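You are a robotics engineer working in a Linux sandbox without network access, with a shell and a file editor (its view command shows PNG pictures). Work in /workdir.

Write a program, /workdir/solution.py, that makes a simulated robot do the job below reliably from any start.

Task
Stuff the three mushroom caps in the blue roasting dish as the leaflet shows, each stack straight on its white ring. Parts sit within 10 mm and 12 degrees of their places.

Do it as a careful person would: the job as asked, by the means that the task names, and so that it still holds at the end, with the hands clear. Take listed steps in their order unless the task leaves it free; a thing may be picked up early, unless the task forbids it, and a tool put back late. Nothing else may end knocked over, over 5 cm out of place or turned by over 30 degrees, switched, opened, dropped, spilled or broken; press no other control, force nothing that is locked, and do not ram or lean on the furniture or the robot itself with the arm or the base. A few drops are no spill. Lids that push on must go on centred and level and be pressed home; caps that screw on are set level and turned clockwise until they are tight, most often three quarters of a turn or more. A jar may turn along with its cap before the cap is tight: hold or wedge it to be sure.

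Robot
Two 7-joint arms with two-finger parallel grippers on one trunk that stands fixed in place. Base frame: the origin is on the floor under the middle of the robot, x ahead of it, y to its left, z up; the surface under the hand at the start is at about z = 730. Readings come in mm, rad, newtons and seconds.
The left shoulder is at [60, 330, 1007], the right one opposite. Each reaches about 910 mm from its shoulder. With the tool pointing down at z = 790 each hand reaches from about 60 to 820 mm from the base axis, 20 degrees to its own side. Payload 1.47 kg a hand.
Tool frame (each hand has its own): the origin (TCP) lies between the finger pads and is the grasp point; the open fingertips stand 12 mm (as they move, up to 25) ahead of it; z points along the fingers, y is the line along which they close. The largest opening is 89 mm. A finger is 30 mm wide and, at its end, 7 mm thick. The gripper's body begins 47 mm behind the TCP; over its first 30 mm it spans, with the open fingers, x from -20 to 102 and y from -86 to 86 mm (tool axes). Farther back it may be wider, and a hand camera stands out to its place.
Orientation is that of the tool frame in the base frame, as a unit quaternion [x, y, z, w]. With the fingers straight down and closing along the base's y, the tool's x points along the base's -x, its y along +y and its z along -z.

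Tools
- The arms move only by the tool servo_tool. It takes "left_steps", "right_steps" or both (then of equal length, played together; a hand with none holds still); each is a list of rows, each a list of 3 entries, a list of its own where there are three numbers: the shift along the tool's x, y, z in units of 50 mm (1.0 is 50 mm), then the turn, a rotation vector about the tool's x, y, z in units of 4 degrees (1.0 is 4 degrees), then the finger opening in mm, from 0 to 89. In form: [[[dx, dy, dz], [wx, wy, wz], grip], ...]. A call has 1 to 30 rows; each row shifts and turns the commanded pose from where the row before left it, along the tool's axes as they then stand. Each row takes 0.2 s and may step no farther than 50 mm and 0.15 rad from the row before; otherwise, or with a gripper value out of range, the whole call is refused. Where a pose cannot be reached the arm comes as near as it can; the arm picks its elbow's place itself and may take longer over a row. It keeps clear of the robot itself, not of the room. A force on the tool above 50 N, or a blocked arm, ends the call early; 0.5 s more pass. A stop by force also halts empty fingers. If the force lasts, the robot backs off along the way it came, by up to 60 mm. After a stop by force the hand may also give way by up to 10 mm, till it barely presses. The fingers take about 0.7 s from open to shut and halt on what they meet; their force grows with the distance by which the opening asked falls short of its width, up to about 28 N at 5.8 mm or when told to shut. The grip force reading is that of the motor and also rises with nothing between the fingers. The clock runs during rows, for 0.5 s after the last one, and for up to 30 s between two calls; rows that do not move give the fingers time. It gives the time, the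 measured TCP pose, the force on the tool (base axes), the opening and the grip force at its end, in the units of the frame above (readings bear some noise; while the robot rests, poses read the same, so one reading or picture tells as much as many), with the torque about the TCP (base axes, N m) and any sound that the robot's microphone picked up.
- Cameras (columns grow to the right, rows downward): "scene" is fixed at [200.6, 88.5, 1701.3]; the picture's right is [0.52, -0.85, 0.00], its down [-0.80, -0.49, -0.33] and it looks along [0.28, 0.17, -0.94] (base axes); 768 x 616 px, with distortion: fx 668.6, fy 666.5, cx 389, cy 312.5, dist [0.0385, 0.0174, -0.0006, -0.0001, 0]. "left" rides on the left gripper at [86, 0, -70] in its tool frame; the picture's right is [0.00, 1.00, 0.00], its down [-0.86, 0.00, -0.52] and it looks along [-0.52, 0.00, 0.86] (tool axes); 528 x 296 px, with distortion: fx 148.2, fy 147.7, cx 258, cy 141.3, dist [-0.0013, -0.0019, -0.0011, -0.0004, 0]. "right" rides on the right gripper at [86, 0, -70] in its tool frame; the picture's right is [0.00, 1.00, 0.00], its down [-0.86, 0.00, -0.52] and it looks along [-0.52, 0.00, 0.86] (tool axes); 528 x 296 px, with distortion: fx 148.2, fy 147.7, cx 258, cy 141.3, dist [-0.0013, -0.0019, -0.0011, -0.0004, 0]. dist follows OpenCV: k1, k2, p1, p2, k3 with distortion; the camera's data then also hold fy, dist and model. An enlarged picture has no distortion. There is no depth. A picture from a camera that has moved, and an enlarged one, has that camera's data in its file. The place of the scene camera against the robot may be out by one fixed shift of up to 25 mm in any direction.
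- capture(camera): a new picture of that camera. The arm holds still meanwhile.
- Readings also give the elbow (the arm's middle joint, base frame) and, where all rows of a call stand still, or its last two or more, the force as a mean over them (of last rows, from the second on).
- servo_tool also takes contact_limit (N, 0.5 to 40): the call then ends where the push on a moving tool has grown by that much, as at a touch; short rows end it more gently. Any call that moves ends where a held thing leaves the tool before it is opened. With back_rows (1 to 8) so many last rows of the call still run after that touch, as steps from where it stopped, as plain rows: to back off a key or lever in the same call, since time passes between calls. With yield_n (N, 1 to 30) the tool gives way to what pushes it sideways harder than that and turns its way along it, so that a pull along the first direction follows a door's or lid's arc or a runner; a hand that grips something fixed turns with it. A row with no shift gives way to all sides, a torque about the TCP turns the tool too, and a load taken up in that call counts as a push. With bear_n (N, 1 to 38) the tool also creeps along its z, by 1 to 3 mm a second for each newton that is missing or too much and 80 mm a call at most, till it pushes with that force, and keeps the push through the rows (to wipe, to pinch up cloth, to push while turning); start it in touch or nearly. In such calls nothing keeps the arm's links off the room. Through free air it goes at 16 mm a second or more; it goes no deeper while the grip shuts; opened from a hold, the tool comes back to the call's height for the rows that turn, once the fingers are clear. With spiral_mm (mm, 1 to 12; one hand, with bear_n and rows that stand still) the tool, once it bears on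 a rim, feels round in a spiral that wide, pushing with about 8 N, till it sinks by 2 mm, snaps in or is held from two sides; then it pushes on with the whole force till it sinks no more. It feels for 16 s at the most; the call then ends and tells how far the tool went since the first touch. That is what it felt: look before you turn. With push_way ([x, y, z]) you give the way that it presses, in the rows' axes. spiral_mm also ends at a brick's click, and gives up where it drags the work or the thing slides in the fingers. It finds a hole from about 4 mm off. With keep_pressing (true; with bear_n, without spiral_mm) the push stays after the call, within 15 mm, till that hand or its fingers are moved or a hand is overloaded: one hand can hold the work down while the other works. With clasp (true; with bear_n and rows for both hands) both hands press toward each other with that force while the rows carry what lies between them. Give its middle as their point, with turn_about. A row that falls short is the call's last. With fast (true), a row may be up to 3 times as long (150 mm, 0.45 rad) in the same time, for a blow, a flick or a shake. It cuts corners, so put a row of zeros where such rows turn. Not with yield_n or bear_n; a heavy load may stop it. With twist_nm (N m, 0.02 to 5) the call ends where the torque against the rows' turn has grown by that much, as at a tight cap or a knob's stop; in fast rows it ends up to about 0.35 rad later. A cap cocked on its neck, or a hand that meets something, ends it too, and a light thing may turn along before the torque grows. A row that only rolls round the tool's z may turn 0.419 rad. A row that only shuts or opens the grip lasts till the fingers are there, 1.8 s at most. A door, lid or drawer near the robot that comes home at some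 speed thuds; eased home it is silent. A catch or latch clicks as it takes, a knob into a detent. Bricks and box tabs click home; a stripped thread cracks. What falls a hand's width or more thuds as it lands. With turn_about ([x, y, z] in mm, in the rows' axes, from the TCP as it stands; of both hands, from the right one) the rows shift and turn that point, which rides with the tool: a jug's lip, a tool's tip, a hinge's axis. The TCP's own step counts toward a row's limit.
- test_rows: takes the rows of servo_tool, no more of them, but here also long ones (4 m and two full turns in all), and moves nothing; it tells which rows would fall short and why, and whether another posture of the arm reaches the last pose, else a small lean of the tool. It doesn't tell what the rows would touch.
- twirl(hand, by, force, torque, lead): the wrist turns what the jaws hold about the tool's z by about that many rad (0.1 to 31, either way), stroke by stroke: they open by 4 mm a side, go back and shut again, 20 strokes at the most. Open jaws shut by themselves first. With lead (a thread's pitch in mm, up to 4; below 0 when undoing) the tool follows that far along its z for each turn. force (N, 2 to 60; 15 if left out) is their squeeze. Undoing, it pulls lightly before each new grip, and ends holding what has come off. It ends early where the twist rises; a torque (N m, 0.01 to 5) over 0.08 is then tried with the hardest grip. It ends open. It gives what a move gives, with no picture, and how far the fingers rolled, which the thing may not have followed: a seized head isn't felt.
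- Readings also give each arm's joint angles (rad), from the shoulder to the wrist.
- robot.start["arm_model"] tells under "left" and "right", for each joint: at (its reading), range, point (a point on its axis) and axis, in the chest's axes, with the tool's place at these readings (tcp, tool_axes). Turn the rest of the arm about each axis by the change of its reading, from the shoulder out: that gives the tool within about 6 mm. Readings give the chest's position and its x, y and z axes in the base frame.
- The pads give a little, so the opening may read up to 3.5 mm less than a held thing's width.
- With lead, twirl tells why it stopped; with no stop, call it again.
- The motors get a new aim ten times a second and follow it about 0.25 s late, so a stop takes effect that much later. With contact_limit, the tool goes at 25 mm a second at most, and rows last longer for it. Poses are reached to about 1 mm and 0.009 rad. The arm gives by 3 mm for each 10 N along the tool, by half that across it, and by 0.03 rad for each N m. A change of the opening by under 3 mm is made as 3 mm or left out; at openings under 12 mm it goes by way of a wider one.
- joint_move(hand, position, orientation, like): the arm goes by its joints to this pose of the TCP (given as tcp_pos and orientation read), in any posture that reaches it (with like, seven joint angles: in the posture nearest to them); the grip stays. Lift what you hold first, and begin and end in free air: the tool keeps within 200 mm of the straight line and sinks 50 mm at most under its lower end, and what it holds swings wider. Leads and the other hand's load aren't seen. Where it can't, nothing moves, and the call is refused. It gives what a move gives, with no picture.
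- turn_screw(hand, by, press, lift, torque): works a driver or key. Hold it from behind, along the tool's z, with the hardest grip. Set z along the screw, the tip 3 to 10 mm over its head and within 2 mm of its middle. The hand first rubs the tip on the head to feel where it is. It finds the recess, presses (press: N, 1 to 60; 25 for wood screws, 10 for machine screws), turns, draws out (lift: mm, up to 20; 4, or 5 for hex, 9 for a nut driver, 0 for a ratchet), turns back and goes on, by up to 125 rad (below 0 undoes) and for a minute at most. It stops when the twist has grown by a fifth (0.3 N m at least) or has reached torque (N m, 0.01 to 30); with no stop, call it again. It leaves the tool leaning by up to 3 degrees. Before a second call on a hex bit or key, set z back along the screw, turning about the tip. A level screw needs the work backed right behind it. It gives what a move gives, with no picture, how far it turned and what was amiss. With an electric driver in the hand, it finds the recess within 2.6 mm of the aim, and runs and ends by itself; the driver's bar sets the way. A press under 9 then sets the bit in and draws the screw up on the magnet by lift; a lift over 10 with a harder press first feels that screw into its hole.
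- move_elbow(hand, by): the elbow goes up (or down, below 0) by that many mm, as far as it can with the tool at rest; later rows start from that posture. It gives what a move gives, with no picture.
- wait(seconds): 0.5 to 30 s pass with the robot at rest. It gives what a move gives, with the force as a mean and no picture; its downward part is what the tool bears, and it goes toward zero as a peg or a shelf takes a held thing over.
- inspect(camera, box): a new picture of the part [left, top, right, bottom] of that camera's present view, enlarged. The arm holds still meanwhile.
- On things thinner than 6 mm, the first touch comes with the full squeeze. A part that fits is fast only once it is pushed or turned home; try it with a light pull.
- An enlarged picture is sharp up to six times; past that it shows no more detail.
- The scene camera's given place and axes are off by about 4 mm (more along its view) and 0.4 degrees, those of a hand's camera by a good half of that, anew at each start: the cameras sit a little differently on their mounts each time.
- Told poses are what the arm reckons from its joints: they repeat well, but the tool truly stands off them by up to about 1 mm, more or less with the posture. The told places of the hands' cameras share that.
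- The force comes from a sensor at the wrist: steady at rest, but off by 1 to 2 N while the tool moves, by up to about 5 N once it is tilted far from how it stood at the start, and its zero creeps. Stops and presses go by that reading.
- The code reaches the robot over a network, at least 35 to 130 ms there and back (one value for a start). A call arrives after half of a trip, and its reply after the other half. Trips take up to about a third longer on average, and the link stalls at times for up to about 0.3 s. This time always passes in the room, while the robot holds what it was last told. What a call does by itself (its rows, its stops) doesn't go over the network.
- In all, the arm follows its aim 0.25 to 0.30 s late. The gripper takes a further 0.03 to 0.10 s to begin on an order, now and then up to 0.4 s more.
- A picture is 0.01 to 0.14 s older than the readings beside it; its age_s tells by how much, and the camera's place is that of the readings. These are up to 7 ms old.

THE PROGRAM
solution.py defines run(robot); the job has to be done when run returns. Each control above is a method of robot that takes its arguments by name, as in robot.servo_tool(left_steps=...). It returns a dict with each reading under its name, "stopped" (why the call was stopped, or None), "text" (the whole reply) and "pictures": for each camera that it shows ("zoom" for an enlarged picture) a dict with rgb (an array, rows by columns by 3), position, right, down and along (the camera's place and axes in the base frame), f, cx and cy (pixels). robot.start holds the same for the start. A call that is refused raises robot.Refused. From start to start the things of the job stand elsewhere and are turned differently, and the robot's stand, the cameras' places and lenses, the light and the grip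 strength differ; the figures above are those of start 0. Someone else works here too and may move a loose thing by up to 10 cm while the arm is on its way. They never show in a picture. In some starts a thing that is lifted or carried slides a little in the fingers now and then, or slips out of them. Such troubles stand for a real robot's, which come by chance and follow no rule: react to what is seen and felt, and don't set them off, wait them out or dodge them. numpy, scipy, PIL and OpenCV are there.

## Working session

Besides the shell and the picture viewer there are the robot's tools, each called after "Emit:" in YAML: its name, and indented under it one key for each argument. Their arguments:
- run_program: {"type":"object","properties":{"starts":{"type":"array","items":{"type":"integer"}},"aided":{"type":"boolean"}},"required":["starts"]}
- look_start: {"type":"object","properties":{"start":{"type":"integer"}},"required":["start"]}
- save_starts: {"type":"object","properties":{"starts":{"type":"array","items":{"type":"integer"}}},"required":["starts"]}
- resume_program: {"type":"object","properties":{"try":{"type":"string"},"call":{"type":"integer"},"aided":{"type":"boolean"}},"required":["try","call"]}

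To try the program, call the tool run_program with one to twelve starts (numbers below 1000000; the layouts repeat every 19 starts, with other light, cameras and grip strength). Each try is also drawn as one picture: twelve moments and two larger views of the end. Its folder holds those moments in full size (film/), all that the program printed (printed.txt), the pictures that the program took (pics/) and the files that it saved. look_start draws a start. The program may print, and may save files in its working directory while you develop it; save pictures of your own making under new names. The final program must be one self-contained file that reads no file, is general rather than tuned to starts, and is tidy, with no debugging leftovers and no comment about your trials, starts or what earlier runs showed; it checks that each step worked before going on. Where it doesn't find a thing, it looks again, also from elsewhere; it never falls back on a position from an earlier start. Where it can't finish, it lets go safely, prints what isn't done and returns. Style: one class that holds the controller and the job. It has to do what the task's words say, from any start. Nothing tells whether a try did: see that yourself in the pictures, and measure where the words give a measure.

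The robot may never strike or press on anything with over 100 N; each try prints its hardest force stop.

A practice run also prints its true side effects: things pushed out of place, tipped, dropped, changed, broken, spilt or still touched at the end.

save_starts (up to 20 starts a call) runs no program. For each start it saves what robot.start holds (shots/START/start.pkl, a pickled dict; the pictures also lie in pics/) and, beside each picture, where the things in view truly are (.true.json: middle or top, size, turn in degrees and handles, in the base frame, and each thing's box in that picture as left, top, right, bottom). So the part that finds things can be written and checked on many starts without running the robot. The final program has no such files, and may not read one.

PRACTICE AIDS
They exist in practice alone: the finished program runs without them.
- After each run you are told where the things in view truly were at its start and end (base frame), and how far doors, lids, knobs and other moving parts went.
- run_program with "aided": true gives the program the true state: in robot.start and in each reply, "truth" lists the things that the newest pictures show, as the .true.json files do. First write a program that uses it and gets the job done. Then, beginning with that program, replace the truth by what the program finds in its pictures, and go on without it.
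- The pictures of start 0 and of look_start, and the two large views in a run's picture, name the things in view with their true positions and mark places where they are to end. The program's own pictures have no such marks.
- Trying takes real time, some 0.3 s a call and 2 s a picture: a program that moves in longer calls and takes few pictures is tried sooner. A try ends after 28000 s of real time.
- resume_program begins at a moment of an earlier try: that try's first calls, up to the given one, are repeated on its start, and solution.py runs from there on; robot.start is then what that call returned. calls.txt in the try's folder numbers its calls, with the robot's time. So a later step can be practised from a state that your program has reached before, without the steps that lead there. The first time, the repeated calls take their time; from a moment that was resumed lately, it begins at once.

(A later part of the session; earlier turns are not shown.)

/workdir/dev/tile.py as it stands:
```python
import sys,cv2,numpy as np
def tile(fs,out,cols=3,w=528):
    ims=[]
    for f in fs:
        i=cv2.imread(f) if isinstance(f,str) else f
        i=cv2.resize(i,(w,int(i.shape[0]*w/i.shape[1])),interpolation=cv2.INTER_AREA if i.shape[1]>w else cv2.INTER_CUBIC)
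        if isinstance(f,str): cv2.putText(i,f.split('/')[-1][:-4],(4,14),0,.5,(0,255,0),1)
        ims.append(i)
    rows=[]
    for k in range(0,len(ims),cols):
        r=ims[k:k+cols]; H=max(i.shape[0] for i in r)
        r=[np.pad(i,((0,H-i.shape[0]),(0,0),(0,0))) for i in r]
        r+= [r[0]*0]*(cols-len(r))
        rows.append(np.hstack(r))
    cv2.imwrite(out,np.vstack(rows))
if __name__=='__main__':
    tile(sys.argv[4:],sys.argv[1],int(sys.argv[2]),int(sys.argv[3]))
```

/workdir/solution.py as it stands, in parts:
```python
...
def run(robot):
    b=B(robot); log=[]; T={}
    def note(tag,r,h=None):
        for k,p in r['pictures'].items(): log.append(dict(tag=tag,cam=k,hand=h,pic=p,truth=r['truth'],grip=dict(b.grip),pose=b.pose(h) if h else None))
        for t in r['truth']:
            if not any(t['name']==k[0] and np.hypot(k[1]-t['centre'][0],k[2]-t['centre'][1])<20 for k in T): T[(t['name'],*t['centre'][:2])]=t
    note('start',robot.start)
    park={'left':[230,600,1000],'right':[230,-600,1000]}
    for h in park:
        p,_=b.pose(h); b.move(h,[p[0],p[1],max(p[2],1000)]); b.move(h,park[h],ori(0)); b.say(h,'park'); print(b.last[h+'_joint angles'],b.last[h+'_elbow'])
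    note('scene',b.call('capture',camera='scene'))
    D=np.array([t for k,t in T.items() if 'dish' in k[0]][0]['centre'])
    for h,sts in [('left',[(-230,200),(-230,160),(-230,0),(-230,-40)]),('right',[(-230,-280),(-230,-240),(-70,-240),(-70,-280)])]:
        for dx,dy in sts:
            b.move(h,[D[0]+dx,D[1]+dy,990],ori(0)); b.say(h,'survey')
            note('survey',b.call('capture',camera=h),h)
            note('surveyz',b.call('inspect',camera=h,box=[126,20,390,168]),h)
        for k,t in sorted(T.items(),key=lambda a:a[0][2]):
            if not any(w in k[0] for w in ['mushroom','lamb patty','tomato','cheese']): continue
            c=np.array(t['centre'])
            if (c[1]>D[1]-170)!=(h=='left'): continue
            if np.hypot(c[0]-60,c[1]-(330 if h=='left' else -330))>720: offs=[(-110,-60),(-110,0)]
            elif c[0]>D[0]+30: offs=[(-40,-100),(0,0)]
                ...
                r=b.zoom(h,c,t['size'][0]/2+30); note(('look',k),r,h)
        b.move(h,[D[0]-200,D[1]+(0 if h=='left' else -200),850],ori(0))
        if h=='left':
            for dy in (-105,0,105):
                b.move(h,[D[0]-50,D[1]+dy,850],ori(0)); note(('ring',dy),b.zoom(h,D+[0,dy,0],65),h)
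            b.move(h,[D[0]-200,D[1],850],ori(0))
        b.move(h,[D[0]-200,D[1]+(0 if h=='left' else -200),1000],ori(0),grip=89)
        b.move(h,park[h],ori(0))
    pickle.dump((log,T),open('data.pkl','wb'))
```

View /workdir/pics/a.png

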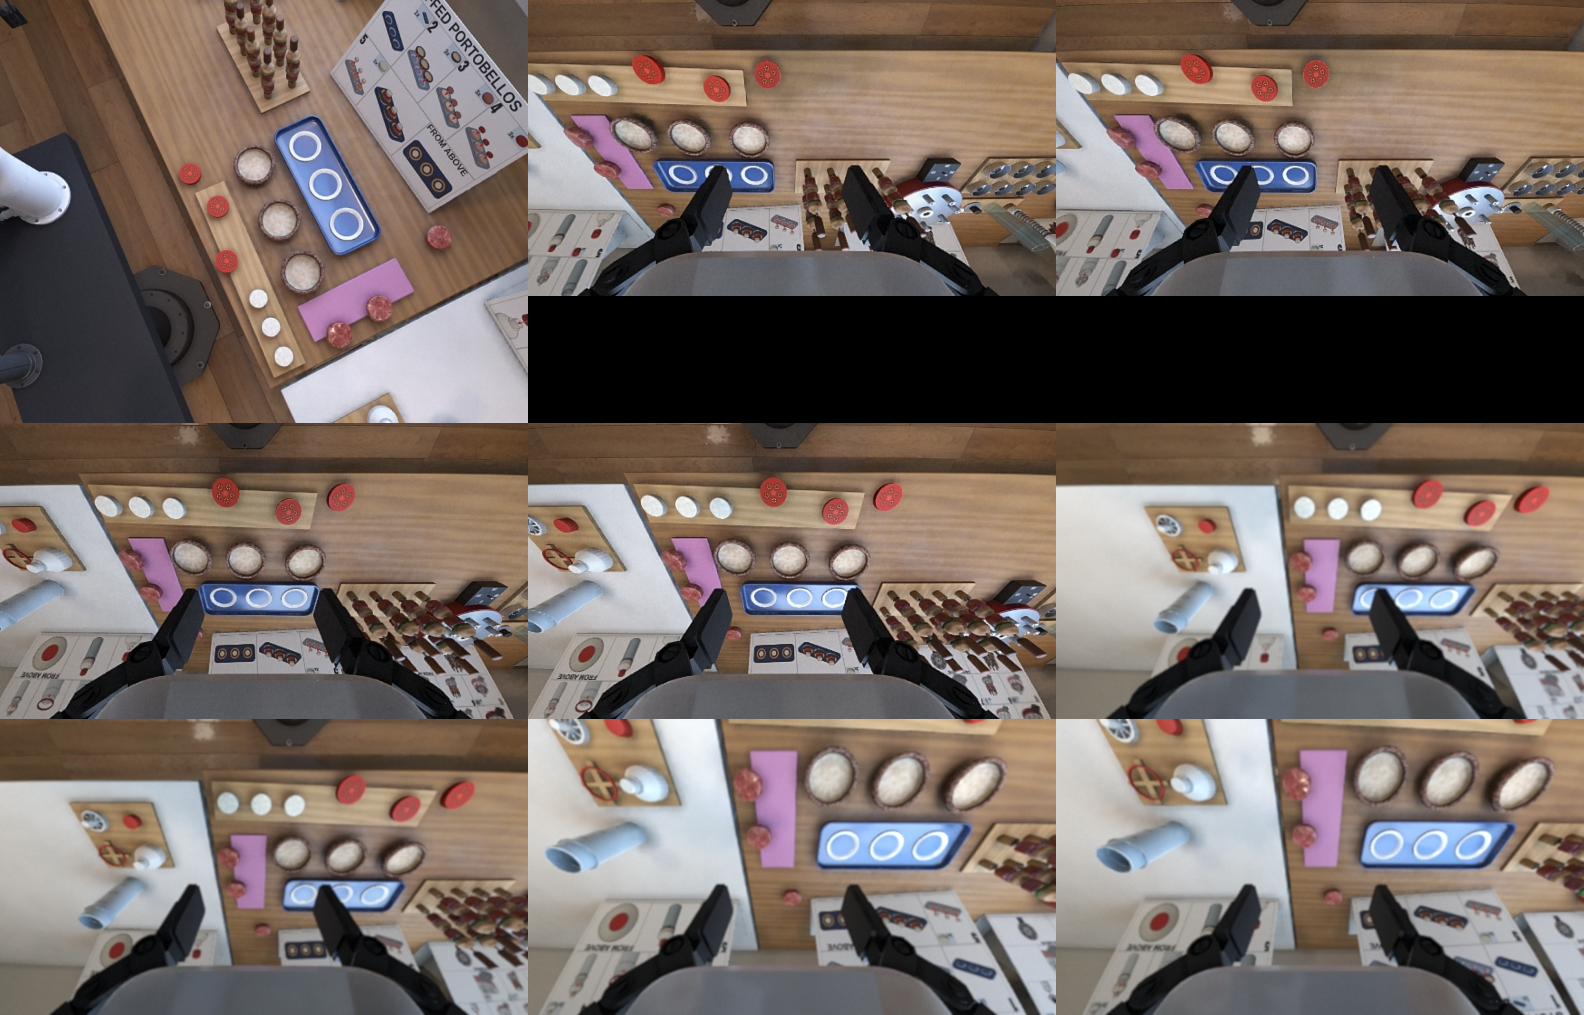

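View /workdir/pics/b.png

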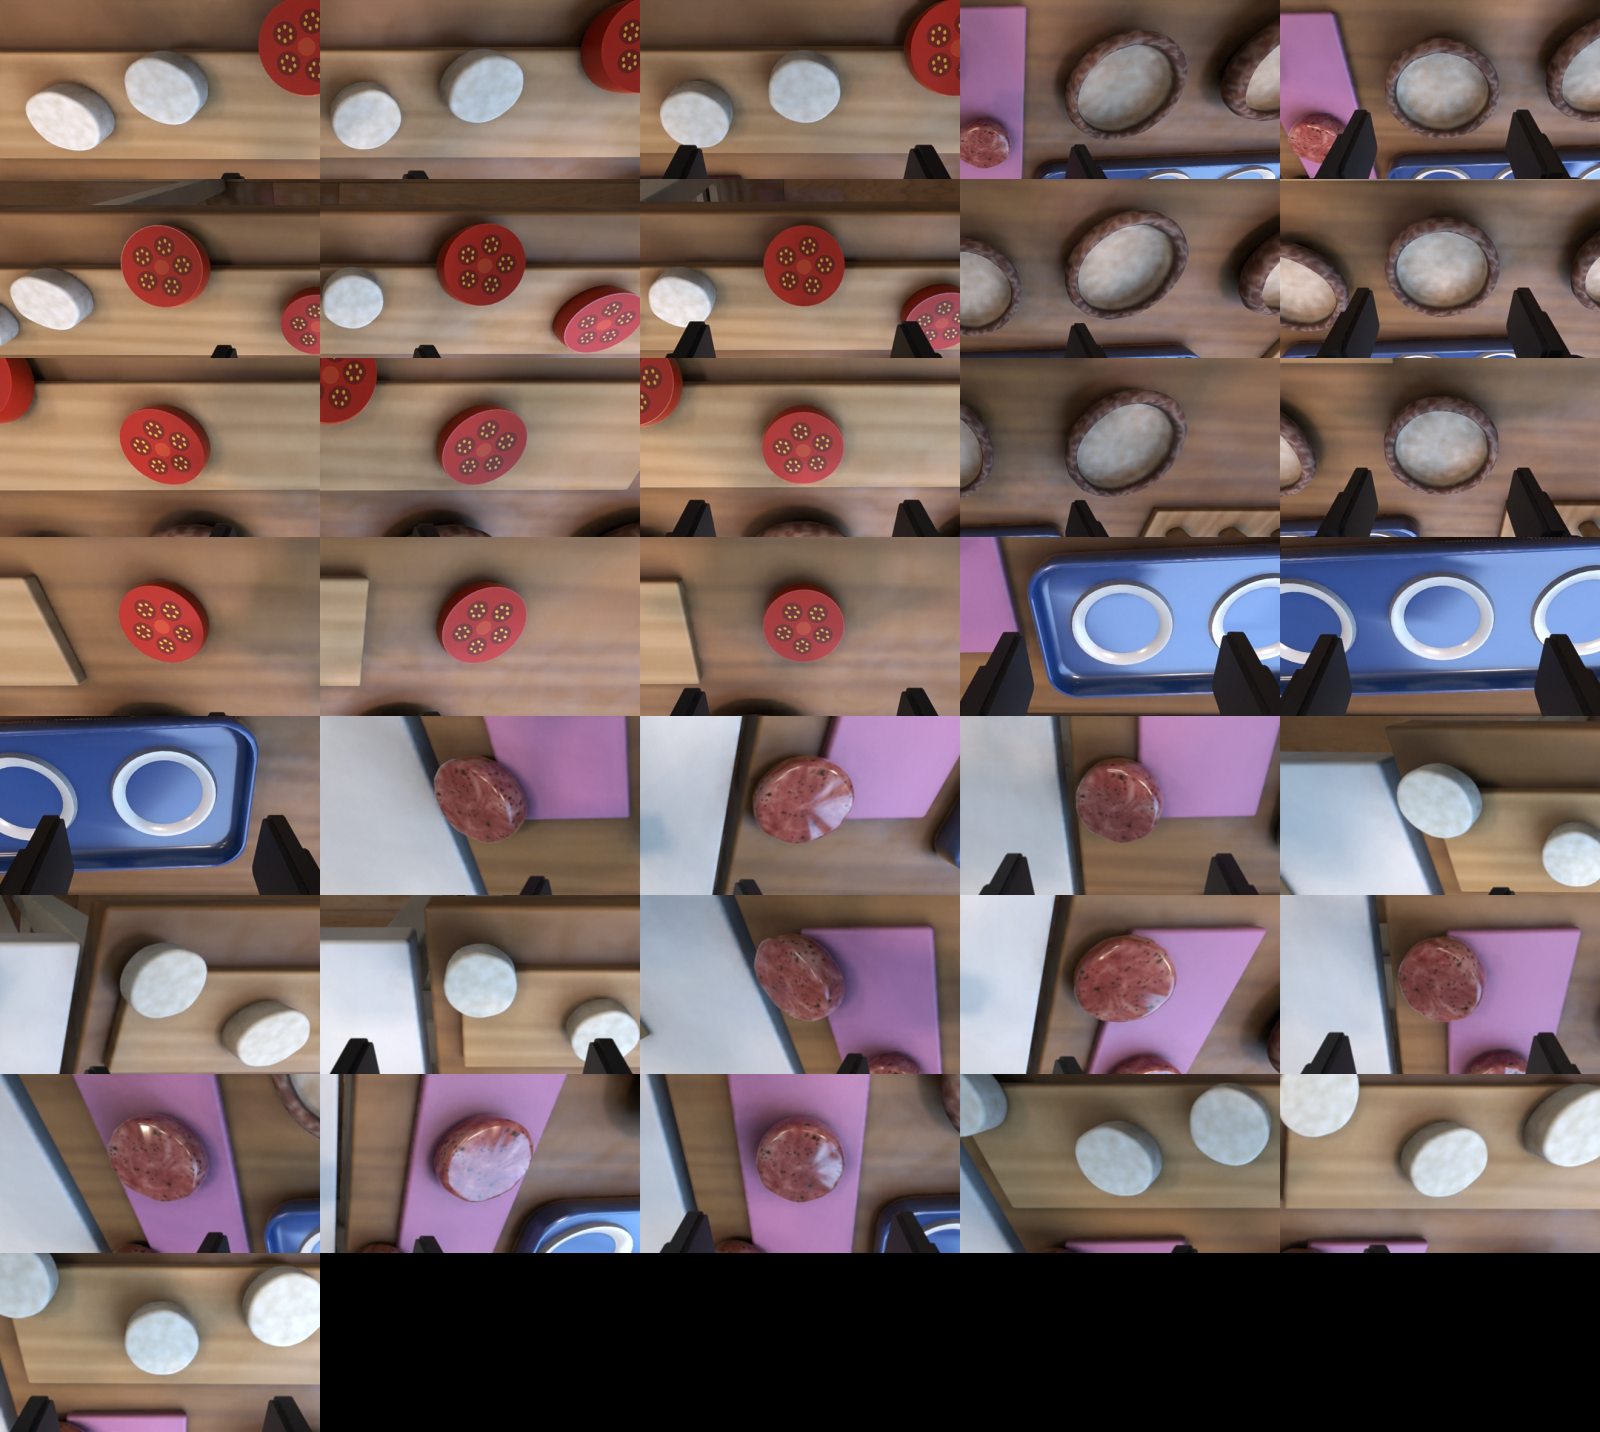

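```bash
cd /workdir; sed -i "s/b.move(h,park\[h\],ori(0))/b.move(h,park[h],ori(90 if h=='left' else -90))/; s/\[230,600,1000\]/[250,570,1020]/; s/\[230,-600,1000\]/[250,-570,1020]/; s/b.say(h,'survey')/pass/; s/^    pickle.dump/    print('done'); pickle.dump/" solution.py; grep -n park solution.py
```

```text
49:    park={'left':[250,570,1020],'right':[250,-570,1020]}
50:    for h in park:
51:        p,_=b.pose(h); b.move(h,[p[0],p[1],max(p[2],1000)]); b.move(h,park[h],ori(90 if h=='left' else -90)); b.say(h,'park'); print(b.last[h+'_joint angles'],b.last[h+'_elbow'])
79:        b.move(h,park[h],ori(90 if h=='left' else -90))
```

Emit:
run_program:
  starts: [19,1,21,3,23,5,6,27,9]
  aided: true

```text
start 19: the program ran to its end; ended at 121 s after 110 calls; force stops 0; side effects: none; picture: runs/006_start19/film.png
truly, at the start (base frame, mm): roasting dish middle [638.0, 213.0, 741.0], turned -93.0 degrees; mushroom cap middle [485.0, 366.0, 745.0], turned 91.0 degrees; lamb patty middle [464.0, -47.0, 747.0], turned 89.0 degrees; tomato slice middle [404.0, 467.0, 736.0], turned -14.0 degrees; goat cheese round middle [324.0, 52.0, 746.0], turned -164.0 degrees; mushroom cap middle [479.0, 202.0, 745.0], turned 126.0 degrees; lamb patty middle [547.0, -80.0, 747.0], turned 8.0 degrees; tomato slice middle [326.0, 220.0, 745.0], turned 149.0 degrees; goat cheese round middle [332.0, -21.0, 748.0], turned -51.0 degrees; mushroom cap middle [469.0, 58.0, 745.0], turned -175.0 degrees; lamb patty middle [645.0, -40.0, 747.0], turned -46.0 degrees; tomato slice middle [367.0, 134.0, 746.0], turned 140.0 degrees; goat cheese round middle [399.0, -100.0, 748.0], turned 163.0 degrees; patty board middle [547.0, -48.0, 734.0], turned -91.0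 degrees; lamb skewer middle [594.0, 487.0, 829.0], turned 90.0 degrees; shaker lid middle [477.0, -282.0, 766.0], turned 90.0 degrees
truly, at the end (base frame, mm): roasting dish middle [638.0, 213.0, 741.0], turned -93.0 degrees; mushroom cap middle [485.0, 366.0, 745.0], turned 91.0 degrees; lamb patty middle [464.0, -47.0, 747.0], turned 89.0 degrees; tomato slice middle [404.0, 467.0, 736.0], turned -14.0 degrees; goat cheese round middle [324.0, 52.0, 746.0], turned -164.0 degrees; mushroom cap middle [479.0, 202.0, 745.0], turned 126.0 degrees; lamb patty middle [547.0, -80.0, 747.0], turned 8.0 degrees; tomato slice middle [326.0, 220.0, 745.0], turned 149.0 degrees; goat cheese round middle [332.0, -21.0, 748.0], turned -51.0 degrees; mushroom cap middle [469.0, 58.0, 745.0], turned -175.0 degrees; lamb patty middle [645.0, -40.0, 747.0], turned -46.0 degrees; tomato slice middle [367.0, 134.0, 746.0], turned 140.0 degrees; goat cheese round middle [399.0, -100.0, 748.0], turned 163.0 degrees; mixing wheel middle [392.0, -375.0, 754.0], turned 90.0 degrees; lamb skewer middle [589.0, 551.0, 829.0], turned -176.0 degrees; lamb skewer middle [591.0, 614.0, 829.0], turned -82.0 degrees
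park t 4.1 [249.2, 570.1, 1019.4] [-0.707, 0.707, -0.004, 0.0] F [0.0, 0.0, 0.0] w 88.8 0.1 None
[0.079, -0.852, -0.703, 2.393, -0.504, 1.477, -1.951] [-131.1, 379.0, 1230.1]
park t 9.1 [249.7, -570.0, 1019.9] [0.708, 0.706, -0.001, 0.0] F [0.0, -0.1, 0.0] w 88.8 0.1 None
[-0.234, -0.7, -0.506, 2.41, -0.325, 1.377, -2.136] [-95.0, -319.0, 1260.9]
done

start 1: the program ran to its end; ended at 122 s after 110 calls; force stops 0; side effects: none; picture: runs/006_start1/film.png
truly, at the start (base frame, mm): roasting dish middle [695.0, 112.0, 741.0], turned -93.0 degrees; mushroom cap middle [544.0, 244.0, 745.0], turned 97.0 degrees; lamb patty middle [493.0, -162.0, 747.0], turned -76.0 degrees; tomato slice middle [417.0, 200.0, 746.0], turned 90.0 degrees; goat cheese round middle [383.0, -17.0, 748.0], turned 108.0 degrees; mushroom cap middle [543.0, 103.0, 745.0], turned 161.0 degrees; lamb patty middle [606.0, -156.0, 747.0], turned 164.0 degrees; tomato slice middle [385.0, 68.0, 746.0], turned 63.0 degrees; goat cheese round middle [373.0, -106.0, 746.0], turned -119.0 degrees; mushroom cap middle [520.0, -39.0, 745.0], turned -170.0 degrees; lamb patty middle [708.0, -188.0, 747.0], turned 39.0 degrees; tomato slice middle [506.0, 368.0, 736.0], turned 176.0 degrees; goat cheese round middle [364.0, -177.0, 743.0], turned -76.0 degrees; lamb skewer middle [644.0, 387.0, 829.0], turned 90.0 degrees; topping board middle [417.0, 15.0, 735.0], turned -90.0 degrees; lamb skewer middle [708.0, 388.0, 829.0], turned 137.0 degrees
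truly, at the end (base frame, mm): roasting dish middle [695.0, 112.0, 741.0], turned -93.0 degrees; mushroom cap middle [544.0, 244.0, 745.0], turned 97.0 degrees; lamb patty middle [493.0, -162.0, 747.0], turned -76.0 degrees; tomato slice middle [417.0, 200.0, 746.0], turned 90.0 degrees; goat cheese round middle [383.0, -17.0, 748.0], turned 108.0 degrees; mushroom cap middle [543.0, 103.0, 745.0], turned 161.0 degrees; lamb patty middle [606.0, -156.0, 747.0], turned 164.0 degrees; tomato slice middle [385.0, 68.0, 746.0], turned 63.0 degrees; goat cheese round middle [373.0, -106.0, 746.0], turned -119.0 degrees; mushroom cap middle [520.0, -39.0, 745.0], turned -170.0 degrees; lamb patty middle [708.0, -188.0, 747.0], turned 39.0 degrees; tomato slice middle [506.0, 368.0, 736.0], turned 176.0 degrees; goat cheese round middle [364.0, -177.0, 743.0], turned -76.0 degrees; mixing wheel middle [442.0, -475.0, 754.0], turned 90.0 degrees; spout cap middle [442.0, -390.0, 748.0], turned 90.0 degrees; drying board middle [487.0, -430.0, 739.0], turned -90.0 degrees
park t 4.8 [252.2, 568.9, 1021.4] [-0.705, 0.71, -0.001, 0.0] F [0.4, -0.1, 0.3] w 89.0 0.0 None
[-0.407, -0.646, -0.377, 2.412, -0.227, 1.347, -2.239] [-73.8, 293.0, 1270.0]
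park t 8.8 [249.5, -571.1, 1020.5] [0.706, 0.708, -0.001, 0.0] F [-0.5, -0.2, -0.1] w 89.0 0.1 None
[0.417, -1.105, -0.824, 2.353, -0.723, 1.686, -1.709] [-148.9, -464.9, 1170.8]
done

start 21: the program ran to its end; ended at 115 s after 108 calls; force stops 0; side effects: none; picture: runs/006_start21/film.png
truly, at the start (base frame, mm): roasting dish middle [579.0, 31.0, 741.0], turned -88.0 degrees; mushroom cap middle [420.0, 105.0, 745.0], turned 90.0 degrees; lamb patty middle [414.0, -299.0, 745.0], turned 27.0 degrees; tomato slice middle [324.0, 208.0, 736.0], turned 90.0 degrees; goat cheese round middle [317.0, -145.0, 748.0], turned 90.0 degrees; mushroom cap middle [420.0, -17.0, 745.0], turned 140.0 degrees; lamb patty middle [529.0, -281.0, 747.0], turned -142.0 degrees; tomato slice middle [287.0, 120.0, 746.0], turned -73.0 degrees; goat cheese round middle [317.0, -211.0, 748.0], turned 90.0 degrees; mushroom cap middle [420.0, -139.0, 745.0], turned -170.0 degrees; lamb patty middle [705.0, -274.0, 739.0], turned -156.0 degrees; tomato slice middle [317.0, -66.0, 746.0], turned 140.0 degrees; goat cheese round middle [317.0, -277.0, 748.0], turned 90.0 degrees; lamb skewer middle [544.0, 287.0, 829.0], turned 90.0 degrees; lamb skewer middle [608.0, 288.0, 829.0], turned 137.0 degrees; lamb skewer middle [539.0, 351.0, 829.0], turned -176.0 degrees
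truly, at the end (base frame, mm): roasting dish middle [579.0, 31.0, 741.0], turned -88.0 degrees; mushroom cap middle [420.0, 105.0, 745.0], turned 90.0 degrees; lamb patty middle [414.0, -299.0, 745.0], turned 27.0 degrees; tomato slice middle [324.0, 208.0, 736.0], turned 90.0 degrees; goat cheese round middle [317.0, -145.0, 748.0], turned 90.0 degrees; mushroom cap middle [420.0, -17.0, 745.0], turned 140.0 degrees; lamb patty middle [529.0, -281.0, 747.0], turned -142.0 degrees; tomato slice middle [287.0, 120.0, 746.0], turned -73.0 degrees; goat cheese round middle [317.0, -211.0, 748.0], turned 90.0 degrees; mushroom cap middle [420.0, -139.0, 745.0], turned -170.0 degrees; lamb patty middle [705.0, -274.0, 739.0], turned -156.0 degrees; tomato slice middle [317.0, -66.0, 746.0], turned 140.0 degrees; goat cheese round middle [317.0, -277.0, 748.0], turned 90.0 degrees; mixing wheel middle [342.0, -575.0, 754.0], turned 90.0 degrees; spout cap middle [342.0, -490.0, 748.0], turned 90.0 degrees; drying board middle [387.0, -530.0, 739.0], turned -90.0 degrees
park t 4.3 [249.9, 570.8, 1020.3] [0.708, -0.706, -0.001, -0.001] F [-0.1, -0.1, -0.2] w 88.8 0.0 None
[-0.344, -0.667, -0.429, 2.414, -0.267, 1.354, -2.199] [-83.0, 301.9, 1266.8]
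park t 8.4 [250.3, -570.4, 1020.4] [0.708, 0.706, 0.004, 0.0] F [0.0, 0.2, 0.5] w 88.8 0.0 None
[0.389, -1.084, -0.822, 2.356, -0.702, 1.662, -1.726] [-148.9, -457.1, 1175.9]
done

start 3: the program ran to its end; ended at 117 s after 110 calls; force stops 0; side effects: none; picture: runs/006_start3/film.png
truly, at the start (base frame, mm): roasting dish middle [581.0, 154.0, 741.0], turned -93.0 degrees; mushroom cap middle [420.0, 255.0, 745.0], turned 90.0 degrees; lamb patty middle [417.0, -93.0, 747.0], turned 90.0 degrees; tomato slice middle [296.0, 312.0, 741.0], turned 60.0 degrees; goat cheese round middle [413.0, -158.0, 738.0], turned -93.0 degrees; mushroom cap middle [420.0, 133.0, 745.0], turned 140.0 degrees; lamb patty middle [501.0, -138.0, 747.0], turned -1.0 degrees; tomato slice middle [303.0, 188.0, 746.0], turned 95.0 degrees; goat cheese round middle [317.0, -61.0, 748.0], turned 90.0 degrees; mushroom cap middle [420.0, 11.0, 745.0], turned -170.0 degrees; lamb patty middle [602.0, -134.0, 747.0], turned -177.0 degrees; tomato slice middle [295.0, 99.0, 746.0], turned -180.0 degrees; goat cheese round middle [270.0, -157.0, 745.0], turned -164.0 degrees; patty board middle [500.0, -93.0, 734.0], turned -90.0 degrees; shaker lid middle [427.0, -332.0, 766.0], turned 90.0 degrees; topping board middle [317.0, 65.0, 735.0], turned -90.0 degrees
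truly, at the end (base frame, mm): roasting dish middle [581.0, 154.0, 741.0], turned -93.0 degrees; mushroom cap middle [420.0, 255.0, 745.0], turned 90.0 degrees; lamb patty middle [417.0, -93.0, 747.0], turned 90.0 degrees; tomato slice middle [296.0, 312.0, 741.0], turned 60.0 degrees; goat cheese round middle [413.0, -158.0, 738.0], turned -93.0 degrees; mushroom cap middle [420.0, 133.0, 745.0], turned 140.0 degrees; lamb patty middle [501.0, -138.0, 747.0], turned -1.0 degrees; tomato slice middle [303.0, 188.0, 746.0], turned 95.0 degrees; goat cheese round middle [317.0, -61.0, 748.0], turned 90.0 degrees; mushroom cap middle [420.0, 11.0, 745.0], turned -170.0 degrees; lamb patty middle [602.0, -134.0, 747.0], turned -177.0 degrees; tomato slice middle [295.0, 99.0, 746.0], turned -180.0 degrees; goat cheese round middle [270.0, -157.0, 745.0], turned -164.0 degrees; mixing wheel middle [342.0, -425.0, 754.0], turned 90.0 degrees; lamb skewer middle [541.0, 563.0, 829.0], turned -82.0 degrees; lamb skewer middle [539.0, 501.0, 829.0], turned -176.0 degrees
park t 4.1 [250.3, 570.4, 1021.2] [0.708, -0.706, 0.002, 0.001] F [0.0, 0.2, -0.2] w 89.0 0.1 None
[-0.086, -0.756, -0.606, 2.396, -0.401, 1.419, -2.058] [-112.0, 345.2, 1250.0]
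park t 8.2 [249.2, -570.7, 1019.4] [0.706, 0.708, 0.0, 0.0] F [0.0, 0.1, 0.1] w 89.0 0.2 None
[-0.318, -0.675, -0.45, 2.416, -0.283, 1.36, -2.19] [-85.7, -306.0, 1265.1]
done

start 23: the program ran to its end; ended at 106 s after 108 calls; force stops 0; side effects: none; picture: runs/006_start23/film.png
truly, at the start (base frame, mm): roasting dish middle [691.0, 136.0, 741.0], turned -90.0 degrees; mushroom cap middle [559.0, 310.0, 745.0], turned 96.0 degrees; lamb patty middle [510.0, -149.0, 745.0], turned 172.0 degrees; tomato slice middle [417.0, 250.0, 746.0], turned 90.0 degrees; goat cheese round middle [417.0, 5.0, 748.0], turned 90.0 degrees; mushroom cap middle [533.0, 144.0, 745.0], turned 147.0 degrees; lamb patty middle [600.0, -93.0, 747.0], turned 160.0 degrees; tomato slice middle [453.0, 382.0, 736.0], turned 170.0 degrees; goat cheese round middle [417.0, -61.0, 748.0], turned 90.0 degrees; mushroom cap middle [543.0, 14.0, 745.0], turned 177.0 degrees; lamb patty middle [765.0, -121.0, 739.0], turned 168.0 degrees; tomato slice middle [417.0, 84.0, 746.0], turned 140.0 degrees; goat cheese round middle [388.0, -143.0, 748.0], turned 70.0 degrees; shaker lid middle [527.0, -332.0, 766.0], turned 90.0 degrees; spout cap middle [442.0, -340.0, 748.0], turned 90.0 degrees; topping board middle [417.0, 65.0, 735.0], turned -90.0 degrees
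truly, at the end (base frame, mm): roasting dish middle [691.0, 136.0, 741.0], turned -90.0 degrees; mushroom cap middle [559.0, 310.0, 745.0], turned 96.0 degrees; lamb patty middle [510.0, -149.0, 745.0], turned 172.0 degrees; tomato slice middle [417.0, 250.0, 746.0], turned 90.0 degrees; goat cheese round middle [417.0, 5.0, 748.0], turned 90.0 degrees; mushroom cap middle [533.0, 144.0, 745.0], turned 147.0 degrees; lamb patty middle [600.0, -93.0, 747.0], turned 160.0 degrees; tomato slice middle [453.0, 382.0, 736.0], turned 170.0 degrees; goat cheese round middle [417.0, -61.0, 748.0], turned 90.0 degrees; mushroom cap middle [543.0, 14.0, 745.0], turned 177.0 degrees; lamb patty middle [765.0, -121.0, 739.0], turned 168.0 degrees; tomato slice middle [417.0, 84.0, 746.0], turned 140.0 degrees; goat cheese round middle [388.0, -143.0, 748.0], turned 70.0 degrees; mixing wheel middle [442.0, -425.0, 754.0], turned 90.0 degrees; spout cap middle [442.0, -340.0, 748.0], turned 90.0 degrees; sealing ring middle [527.0, -425.0, 750.0], turned 90.0 degrees
park t 4.8 [251.1, 569.6, 1019.6] [-0.707, 0.708, 0.002, 0.001] F [0.3, -0.4, -0.1] w 88.9 0.1 None
[-0.065, -0.766, -0.614, 2.402, -0.419, 1.421, -2.04] [-114.0, 349.1, 1248.2]
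park t 8.8 [249.6, -570.8, 1019.6] [0.707, 0.707, -0.001, -0.001] F [-0.2, -0.5, 0.0] w 88.9 0.1 None
[0.382, -1.075, -0.819, 2.358, -0.7, 1.658, -1.731] [-149.2, -455.1, 1178.1]
done

start 5: the program ran to its end; ended at 107 s after 110 calls; force stops 0; side effects: none; picture: runs/006_start5/film.png
truly, at the start (base frame, mm): roasting dish middle [533.0, 56.0, 741.0], turned -95.0 degrees; mushroom cap middle [383.0, 203.0, 745.0], turned 79.0 degrees; lamb patty middle [393.0, -198.0, 747.0], turned 88.0 degrees; tomato slice middle [270.0, 182.0, 746.0], turned 30.0 degrees; goat cheese round middle [267.0, -95.0, 748.0], turned 90.0 degrees; mushroom cap middle [371.0, 62.0, 745.0], turned 153.0 degrees; lamb patty middle [476.0, -201.0, 747.0], turned 158.0 degrees; tomato slice middle [224.0, 92.0, 744.0], turned 175.0 degrees; goat cheese round middle [252.0, -160.0, 748.0], turned 8.0 degrees; mushroom cap middle [370.0, -89.0, 745.0], turned -170.0 degrees; lamb patty middle [559.0, -203.0, 747.0], turned -132.0 degrees; tomato slice middle [267.0, -16.0, 746.0], turned 140.0 degrees; goat cheese round middle [267.0, -227.0, 748.0], turned 90.0 degrees; shaker lid middle [377.0, -432.0, 766.0], turned 90.0 degrees; patty board middle [476.0, -201.0, 734.0], turned -92.0 degrees; shaker beaker middle [480.0, -530.0, 796.0], turned -90.0 degrees
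truly, at the end (base frame, mm): roasting dish middle [533.0, 56.0, 741.0], turned -95.0 degrees; mushroom cap middle [383.0, 203.0, 745.0], turned 79.0 degrees; lamb patty middle [393.0, -198.0, 747.0], turned 88.0 degrees; tomato slice middle [270.0, 182.0, 746.0], turned 30.0 degrees; goat cheese round middle [267.0, -95.0, 748.0], turned 90.0 degrees; mushroom cap middle [371.0, 62.0, 745.0], turned 153.0 degrees; lamb patty middle [476.0, -201.0, 747.0], turned 158.0 degrees; tomato slice middle [224.0, 92.0, 744.0], turned 175.0 degrees; goat cheese round middle [252.0, -160.0, 748.0], turned 8.0 degrees; mushroom cap middle [370.0, -89.0, 745.0], turned -170.0 degrees; lamb patty middle [559.0, -203.0, 747.0], turned -132.0 degrees; tomato slice middle [267.0, -16.0, 746.0], turned 140.0 degrees; goat cheese round middle [267.0, -227.0, 748.0], turned 90.0 degrees; mixing wheel middle [292.0, -525.0, 754.0], turned 90.0 degrees; sealing ring middle [377.0, -525.0, 750.0], turned 90.0 degrees; spout cap middle [292.0, -440.0, 748.0], turned 90.0 degrees
park t 4.2 [250.9, 571.3, 1020.2] [-0.706, 0.708, 0.001, -0.001] F [0.1, 0.0, 0.1] w 88.9 0.1 None
[-0.237, -0.693, -0.506, 2.407, -0.321, 1.375, -2.149] [-94.0, 319.1, 1261.9]
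park t 8.2 [250.4, -569.5, 1021.4] [0.708, 0.707, -0.002, 0.002] F [-0.1, 0.5, 0.3] w 88.9 0.1 None
[0.3, -1.002, -0.789, 2.368, -0.646, 1.6, -1.789] [-145.9, -433.0, 1196.0]
done

start 6: the program ran to its end; ended at 111 s after 108 calls; force stops 0; side effects: none; picture: runs/006_start6/film.png
truly, at the start (base frame, mm): roasting dish middle [729.0, 204.0, 741.0], turned -88.0 degrees; mushroom cap middle [570.0, 305.0, 745.0], turned 90.0 degrees; lamb patty middle [580.0, -61.0, 747.0], turned 91.0 degrees; tomato slice middle [507.0, 477.0, 736.0], turned 69.0 degrees; goat cheese round middle [467.0, 55.0, 748.0], turned 90.0 degrees; mushroom cap middle [570.0, 183.0, 745.0], turned 140.0 degrees; lamb patty middle [662.0, -60.0, 747.0], turned 161.0 degrees; tomato slice middle [467.0, 217.0, 746.0], turned 115.0 degrees; goat cheese round middle [438.0, -17.0, 748.0], turned 1.0 degrees; mushroom cap middle [585.0, 57.0, 745.0], turned -174.0 degrees; lamb patty middle [782.0, -98.0, 747.0], turned -7.0 degrees; tomato slice middle [467.0, 134.0, 746.0], turned 140.0 degrees; goat cheese round middle [440.0, -94.0, 748.0], turned -159.0 degrees; lamb skewer middle [694.0, 487.0, 829.0], turned 90.0 degrees; topping board middle [467.0, 115.0, 735.0], turned -90.0 degrees; patty board middle [662.0, -60.0, 734.0], turned -89.0 degrees
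truly, at the end (base frame, mm): roasting dish middle [729.0, 204.0, 741.0], turned -88.0 degrees; mushroom cap middle [570.0, 305.0, 745.0], turned 90.0 degrees; lamb patty middle [580.0, -61.0, 747.0], turned 91.0 degrees; tomato slice middle [507.0, 477.0, 736.0], turned 69.0 degrees; goat cheese round middle [467.0, 55.0, 748.0], turned 90.0 degrees; mushroom cap middle [570.0, 183.0, 745.0], turned 140.0 degrees; lamb patty middle [662.0, -60.0, 747.0], turned 161.0 degrees; tomato slice middle [467.0, 217.0, 746.0], turned 115.0 degrees; goat cheese round middle [438.0, -17.0, 748.0], turned 1.0 degrees; mushroom cap middle [585.0, 57.0, 745.0], turned -174.0 degrees; lamb patty middle [782.0, -98.0, 747.0], turned -7.0 degrees; tomato slice middle [467.0, 134.0, 746.0], turned 140.0 degrees; goat cheese round middle [440.0, -94.0, 748.0], turned -159.0 degrees; mixing wheel middle [492.0, -375.0, 754.0], turned 90.0 degrees
park t 4.0 [250.2, 570.3, 1020.6] [-0.707, 0.707, 0.0, 0.001] F [0.0, 0.2, -0.2] w 88.8 0.0 None
[-2.758, 1.079, 2.325, 2.358, -0.7, 1.658, -1.73] [-149.1, 456.1, 1176.9]
park t 8.4 [249.5, -570.9, 1020.6] [0.706, 0.708, 0.001, -0.001] F [0.2, 0.5, 0.2] w 88.8 0.0 None
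[-0.543, -0.621, -0.283, 2.417, -0.168, 1.33, -2.307] [-58.8, -276.0, 1275.0]
done

start 27: the program ran to its end; ended at 114 s after 108 calls; force stops 0; side effects: none; picture: runs/006_start27/film.png
truly, at the start (base frame, mm): roasting dish middle [691.0, 110.0, 741.0], turned -96.0 degrees; mushroom cap middle [528.0, 267.0, 745.0], turned 87.0 degrees; lamb patty middle [515.0, -198.0, 747.0], turned 9.0 degrees; tomato slice middle [382.0, 184.0, 746.0], turned -160.0 degrees; goat cheese round middle [417.0, -45.0, 748.0], turned 90.0 degrees; mushroom cap middle [524.0, 127.0, 745.0], turned 140.0 degrees; lamb patty middle [607.0, -211.0, 745.0], turned -22.0 degrees; tomato slice middle [498.0, 414.0, 736.0], turned 132.0 degrees; goat cheese round middle [417.0, -111.0, 748.0], turned 90.0 degrees; mushroom cap middle [520.0, -32.0, 745.0], turned 174.0 degrees; lamb patty middle [738.0, -213.0, 744.0], turned 33.0 degrees; tomato slice middle [417.0, 34.0, 746.0], turned 140.0 degrees; goat cheese round middle [417.0, -177.0, 748.0], turned 90.0 degrees; topping board middle [417.0, 15.0, 735.0], turned -90.0 degrees; patty board middle [632.0, -157.0, 734.0], turned -90.0 degrees; shaker lid middle [527.0, -382.0, 766.0], turned 90.0 degrees
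truly, at the end (base frame, mm): roasting dish middle [691.0, 110.0, 741.0], turned -96.0 degrees; mushroom cap middle [528.0, 267.0, 745.0], turned 87.0 degrees; lamb patty middle [515.0, -198.0, 747.0], turned 9.0 degrees; tomato slice middle [382.0, 184.0, 746.0], turned -160.0 degrees; goat cheese round middle [417.0, -45.0, 748.0], turned 90.0 degrees; mushroom cap middle [524.0, 127.0, 745.0], turned 140.0 degrees; lamb patty middle [607.0, -211.0, 745.0], turned -22.0 degrees; tomato slice middle [498.0, 414.0, 736.0], turned 132.0 degrees; goat cheese round middle [417.0, -111.0, 748.0], turned 90.0 degrees; mushroom cap middle [520.0, -32.0, 745.0], turned 174.0 degrees; lamb patty middle [738.0, -213.0, 744.0], turned 33.0 degrees; tomato slice middle [417.0, 34.0, 746.0], turned 140.0 degrees; goat cheese round middle [417.0, -177.0, 748.0], turned 90.0 degrees; mixing wheel middle [442.0, -475.0, 754.0], turned 90.0 degrees; spout cap middle [442.0, -390.0, 748.0], turned 90.0 degrees; drying board middle [487.0, -430.0, 739.0], turned -90.0 degrees
park t 4.2 [249.1, 569.3, 1020.4] [0.708, -0.706, -0.001, 0.001] F [0.3, -0.7, 0.0] w 88.8 0.1 None
[-0.072, -0.77, -0.611, 2.402, -0.417, 1.424, -2.044] [-115.0, 348.1, 1247.0]
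park t 8.2 [248.9, -570.8, 1020.3] [0.707, 0.707, 0.0, 0.0] F [0.0, -0.1, 0.6] w 88.8 0.1 None
[0.36, -1.058, -0.812, 2.36, -0.686, 1.644, -1.749] [-149.0, -448.8, 1182.1]
done

start 9: the program ran to its end; ended at 113 s after 110 calls; force stops 0; side effects: none; picture: runs/006_start9/film.png
truly, at the start (base frame, mm): roasting dish middle [726.0, 97.0, 741.0], turned -94.0 degrees; mushroom cap middle [580.0, 169.0, 745.0], turned 81.0 degrees; lamb patty middle [550.0, -219.0, 747.0], turned -105.0 degrees; tomato slice middle [421.0, 187.0, 744.0], turned 134.0 degrees; goat cheese round middle [467.0, -95.0, 748.0], turned 90.0 degrees; mushroom cap middle [570.0, 33.0, 745.0], turned 140.0 degrees; lamb patty middle [650.0, -193.0, 747.0], turned 160.0 degrees; tomato slice middle [467.0, 67.0, 746.0], turned 115.0 degrees; goat cheese round middle [467.0, -161.0, 748.0], turned 90.0 degrees; mushroom cap middle [570.0, -89.0, 745.0], turned -170.0 degrees; lamb patty middle [741.0, -244.0, 746.0], turned -79.0 degrees; tomato slice middle [467.0, -16.0, 746.0], turned 140.0 degrees; goat cheese round middle [466.0, -240.0, 748.0], turned 65.0 degrees; topping board middle [467.0, -35.0, 735.0], turned -90.0 degrees; lamb skewer middle [694.0, 337.0, 829.0], turned 90.0 degrees; lamb skewer middle [689.0, 401.0, 829.0], turned -176.0 degrees
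truly, at the end (base frame, mm): roasting dish middle [726.0, 97.0, 741.0], turned -94.0 degrees; mushroom cap middle [580.0, 169.0, 745.0], turned 81.0 degrees; lamb patty middle [550.0, -219.0, 747.0], turned -105.0 degrees; tomato slice middle [421.0, 187.0, 744.0], turned 134.0 degrees; goat cheese round middle [467.0, -95.0, 748.0], turned 90.0 degrees; mushroom cap middle [570.0, 33.0, 745.0], turned 140.0 degrees; lamb patty middle [650.0, -193.0, 747.0], turned 160.0 degrees; tomato slice middle [467.0, 67.0, 746.0], turned 115.0 degrees; goat cheese round middle [467.0, -161.0, 748.0], turned 90.0 degrees; mushroom cap middle [570.0, -89.0, 745.0], turned -170.0 degrees; lamb patty middle [741.0, -244.0, 746.0], turned -79.0 degrees; tomato slice middle [467.0, -16.0, 746.0], turned 140.0 degrees; goat cheese round middle [466.0, -240.0, 748.0], turned 65.0 degrees; mixing wheel middle [492.0, -525.0, 754.0], turned 90.0 degrees; spout cap middle [492.0, -440.0, 748.0], turned 90.0 degrees; drying board middle [537.0, -480.0, 739.0], turned -90.0 degrees
park t 4.8 [250.7, 569.7, 1019.1] [0.708, -0.706, -0.001, 0.001] F [0.0, 0.1, 0.2] w 88.8 0.0 None
[-0.072, -0.761, -0.611, 2.402, -0.414, 1.419, -2.04] [-113.0, 348.3, 1249.1]
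park t 9.2 [249.5, -570.4, 1020.7] [0.706, 0.708, 0.0, -0.002] F [0.2, 0.3, -0.2] w 88.8 0.1 None
[0.415, -1.1, -0.826, 2.349, -0.716, 1.684, -1.714] [-149.1, -463.8, 1171.9]
done
```

```bash
cd /workdir; cat > dev/data.py <<'E'
import pickle,glob,numpy as np,cv2
KIND={'mushroom cap':'cap','lamb patty':'patty','tomato slice':'tomato','goat cheese round':'cheese','roasting dish':'dish'}
def sets():
    for f in sorted(glob.glob('runs/00[56]_*/data.pkl')):
        log,T=pickle.load(open(f,'rb')); yield f.split('/')[1],log,T
def proj(p,X):
    v=(np.asarray(X,float)-p['position'])@np.array([p['right'],p['down'],p['along']]).T
    x=v[...,0]/v[...,2];y=v[...,1]/v[...,2]
    d=p.get('dist')
    if d is not None:
        r=x*x+y*y;k=1+d[0]*r+d[1]*r*r
        x,y=x*k+2*d[2]*x*y+d[3]*(r+2*x*x),y*k+d[2]*(r+2*y*y)+2*d[3]*x*y
    return np.stack([p['cx']+p['f']*x,p['cy']+p.get('fy',p['f'])*y],-1)
E
cat > dev/col.py <<'E'
import sys;sys.path.insert(0,'dev')
from data import *
from tile import tile
can={k:np.zeros((500,700,3),np.uint8) for k in('near','far','scene')}
col={'patty':(255,0,255),'tomato':(0,0,255),'cheese':(255,255,255),'cap':(0,255,255),'rim':(0,90,160),'wood':(0,200,0),'dish':(255,100,0),'pink':(255,160,200),'board':(150,255,150)}
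rng=np.random.default_rng(0)
for name,log,T in sets():
    D=np.array([t for k,t in T.items() if 'dish' in k[0]][0]['centre'])
    for e in log:
        tag=e['tag'] if isinstance(e['tag'],str) else e['tag'][0]
        c={'look':'near','survey':'far','scene':'scene'}.get(tag)
        if not c: continue
        p=e['pic']; im=cv2.GaussianBlur(p['rgb'].astype(np.float32),(0,0),1.0)
        S=[]
        for k,t in T.items():
            kind=KIND.get(k[0]); C=np.array(t['centre'])
            a=rng.uniform(0,6.3,12); u=np.c_[np.cos(a),np.sin(a),0*a]
            if kind in('patty','tomato','cheese'): S.append((kind,C+u*rng.uniform(0,.35*t['size'][0],(12,1))+[0,0,t['size'][2]/2]))
            if kind=='cap': S+=[('cap',C+u*15),('rim',C+u*43+[0,0,14])]
            if k[0]=='patty board': S.append(('pink',C+[[0,30,4],[40,30,4],[-40,30,4]]))
            if k[0]=='topping board': S.append(('board',C+[[30,0,5],[30,40,5],[30,-90,5]]))
        S+=[('dish',D+[[0,52,-6],[0,-52,-6],[0,0,-6]]),('wood',D+np.array([[-85,y,-11] for y in range(-150,250,50)]))]
        for kind,X in S:
            for q in proj(p,X):
                if 0<=q[0]<im.shape[1]-1 and 0<=q[1]<(im.shape[0]-1 if c!='far' else 160):
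                    r,g,b=im[int(q[1]),int(q[0])]+8
                    if max(r,g,b)<45: continue
                    x,y=int(200+300*np.log(r/g)),int(300-300*np.log(b/g))
                    if 0<=x<699 and 0<=y<499: can[c][y:y+2,x:x+2]=col[kind]
for c in can.values():
    for u in np.arange(-.6,1.7,.2): cv2.line(c,(int(200+300*u),0),(int(200+300*u),6),(200,200,200)); cv2.putText(c,'%.1f'%u,(int(190+300*u),18),0,.35,(200,200,200))
    for u in np.arange(-.6,1,.2): cv2.putText(c,'%.1f'%u,(0,int(303-300*u)),0,.35,(200,200,200))
tile(list(can.values()),'pics/a.png',2,700)
E
python3 dev/col.py
```

```text
(no output)
```

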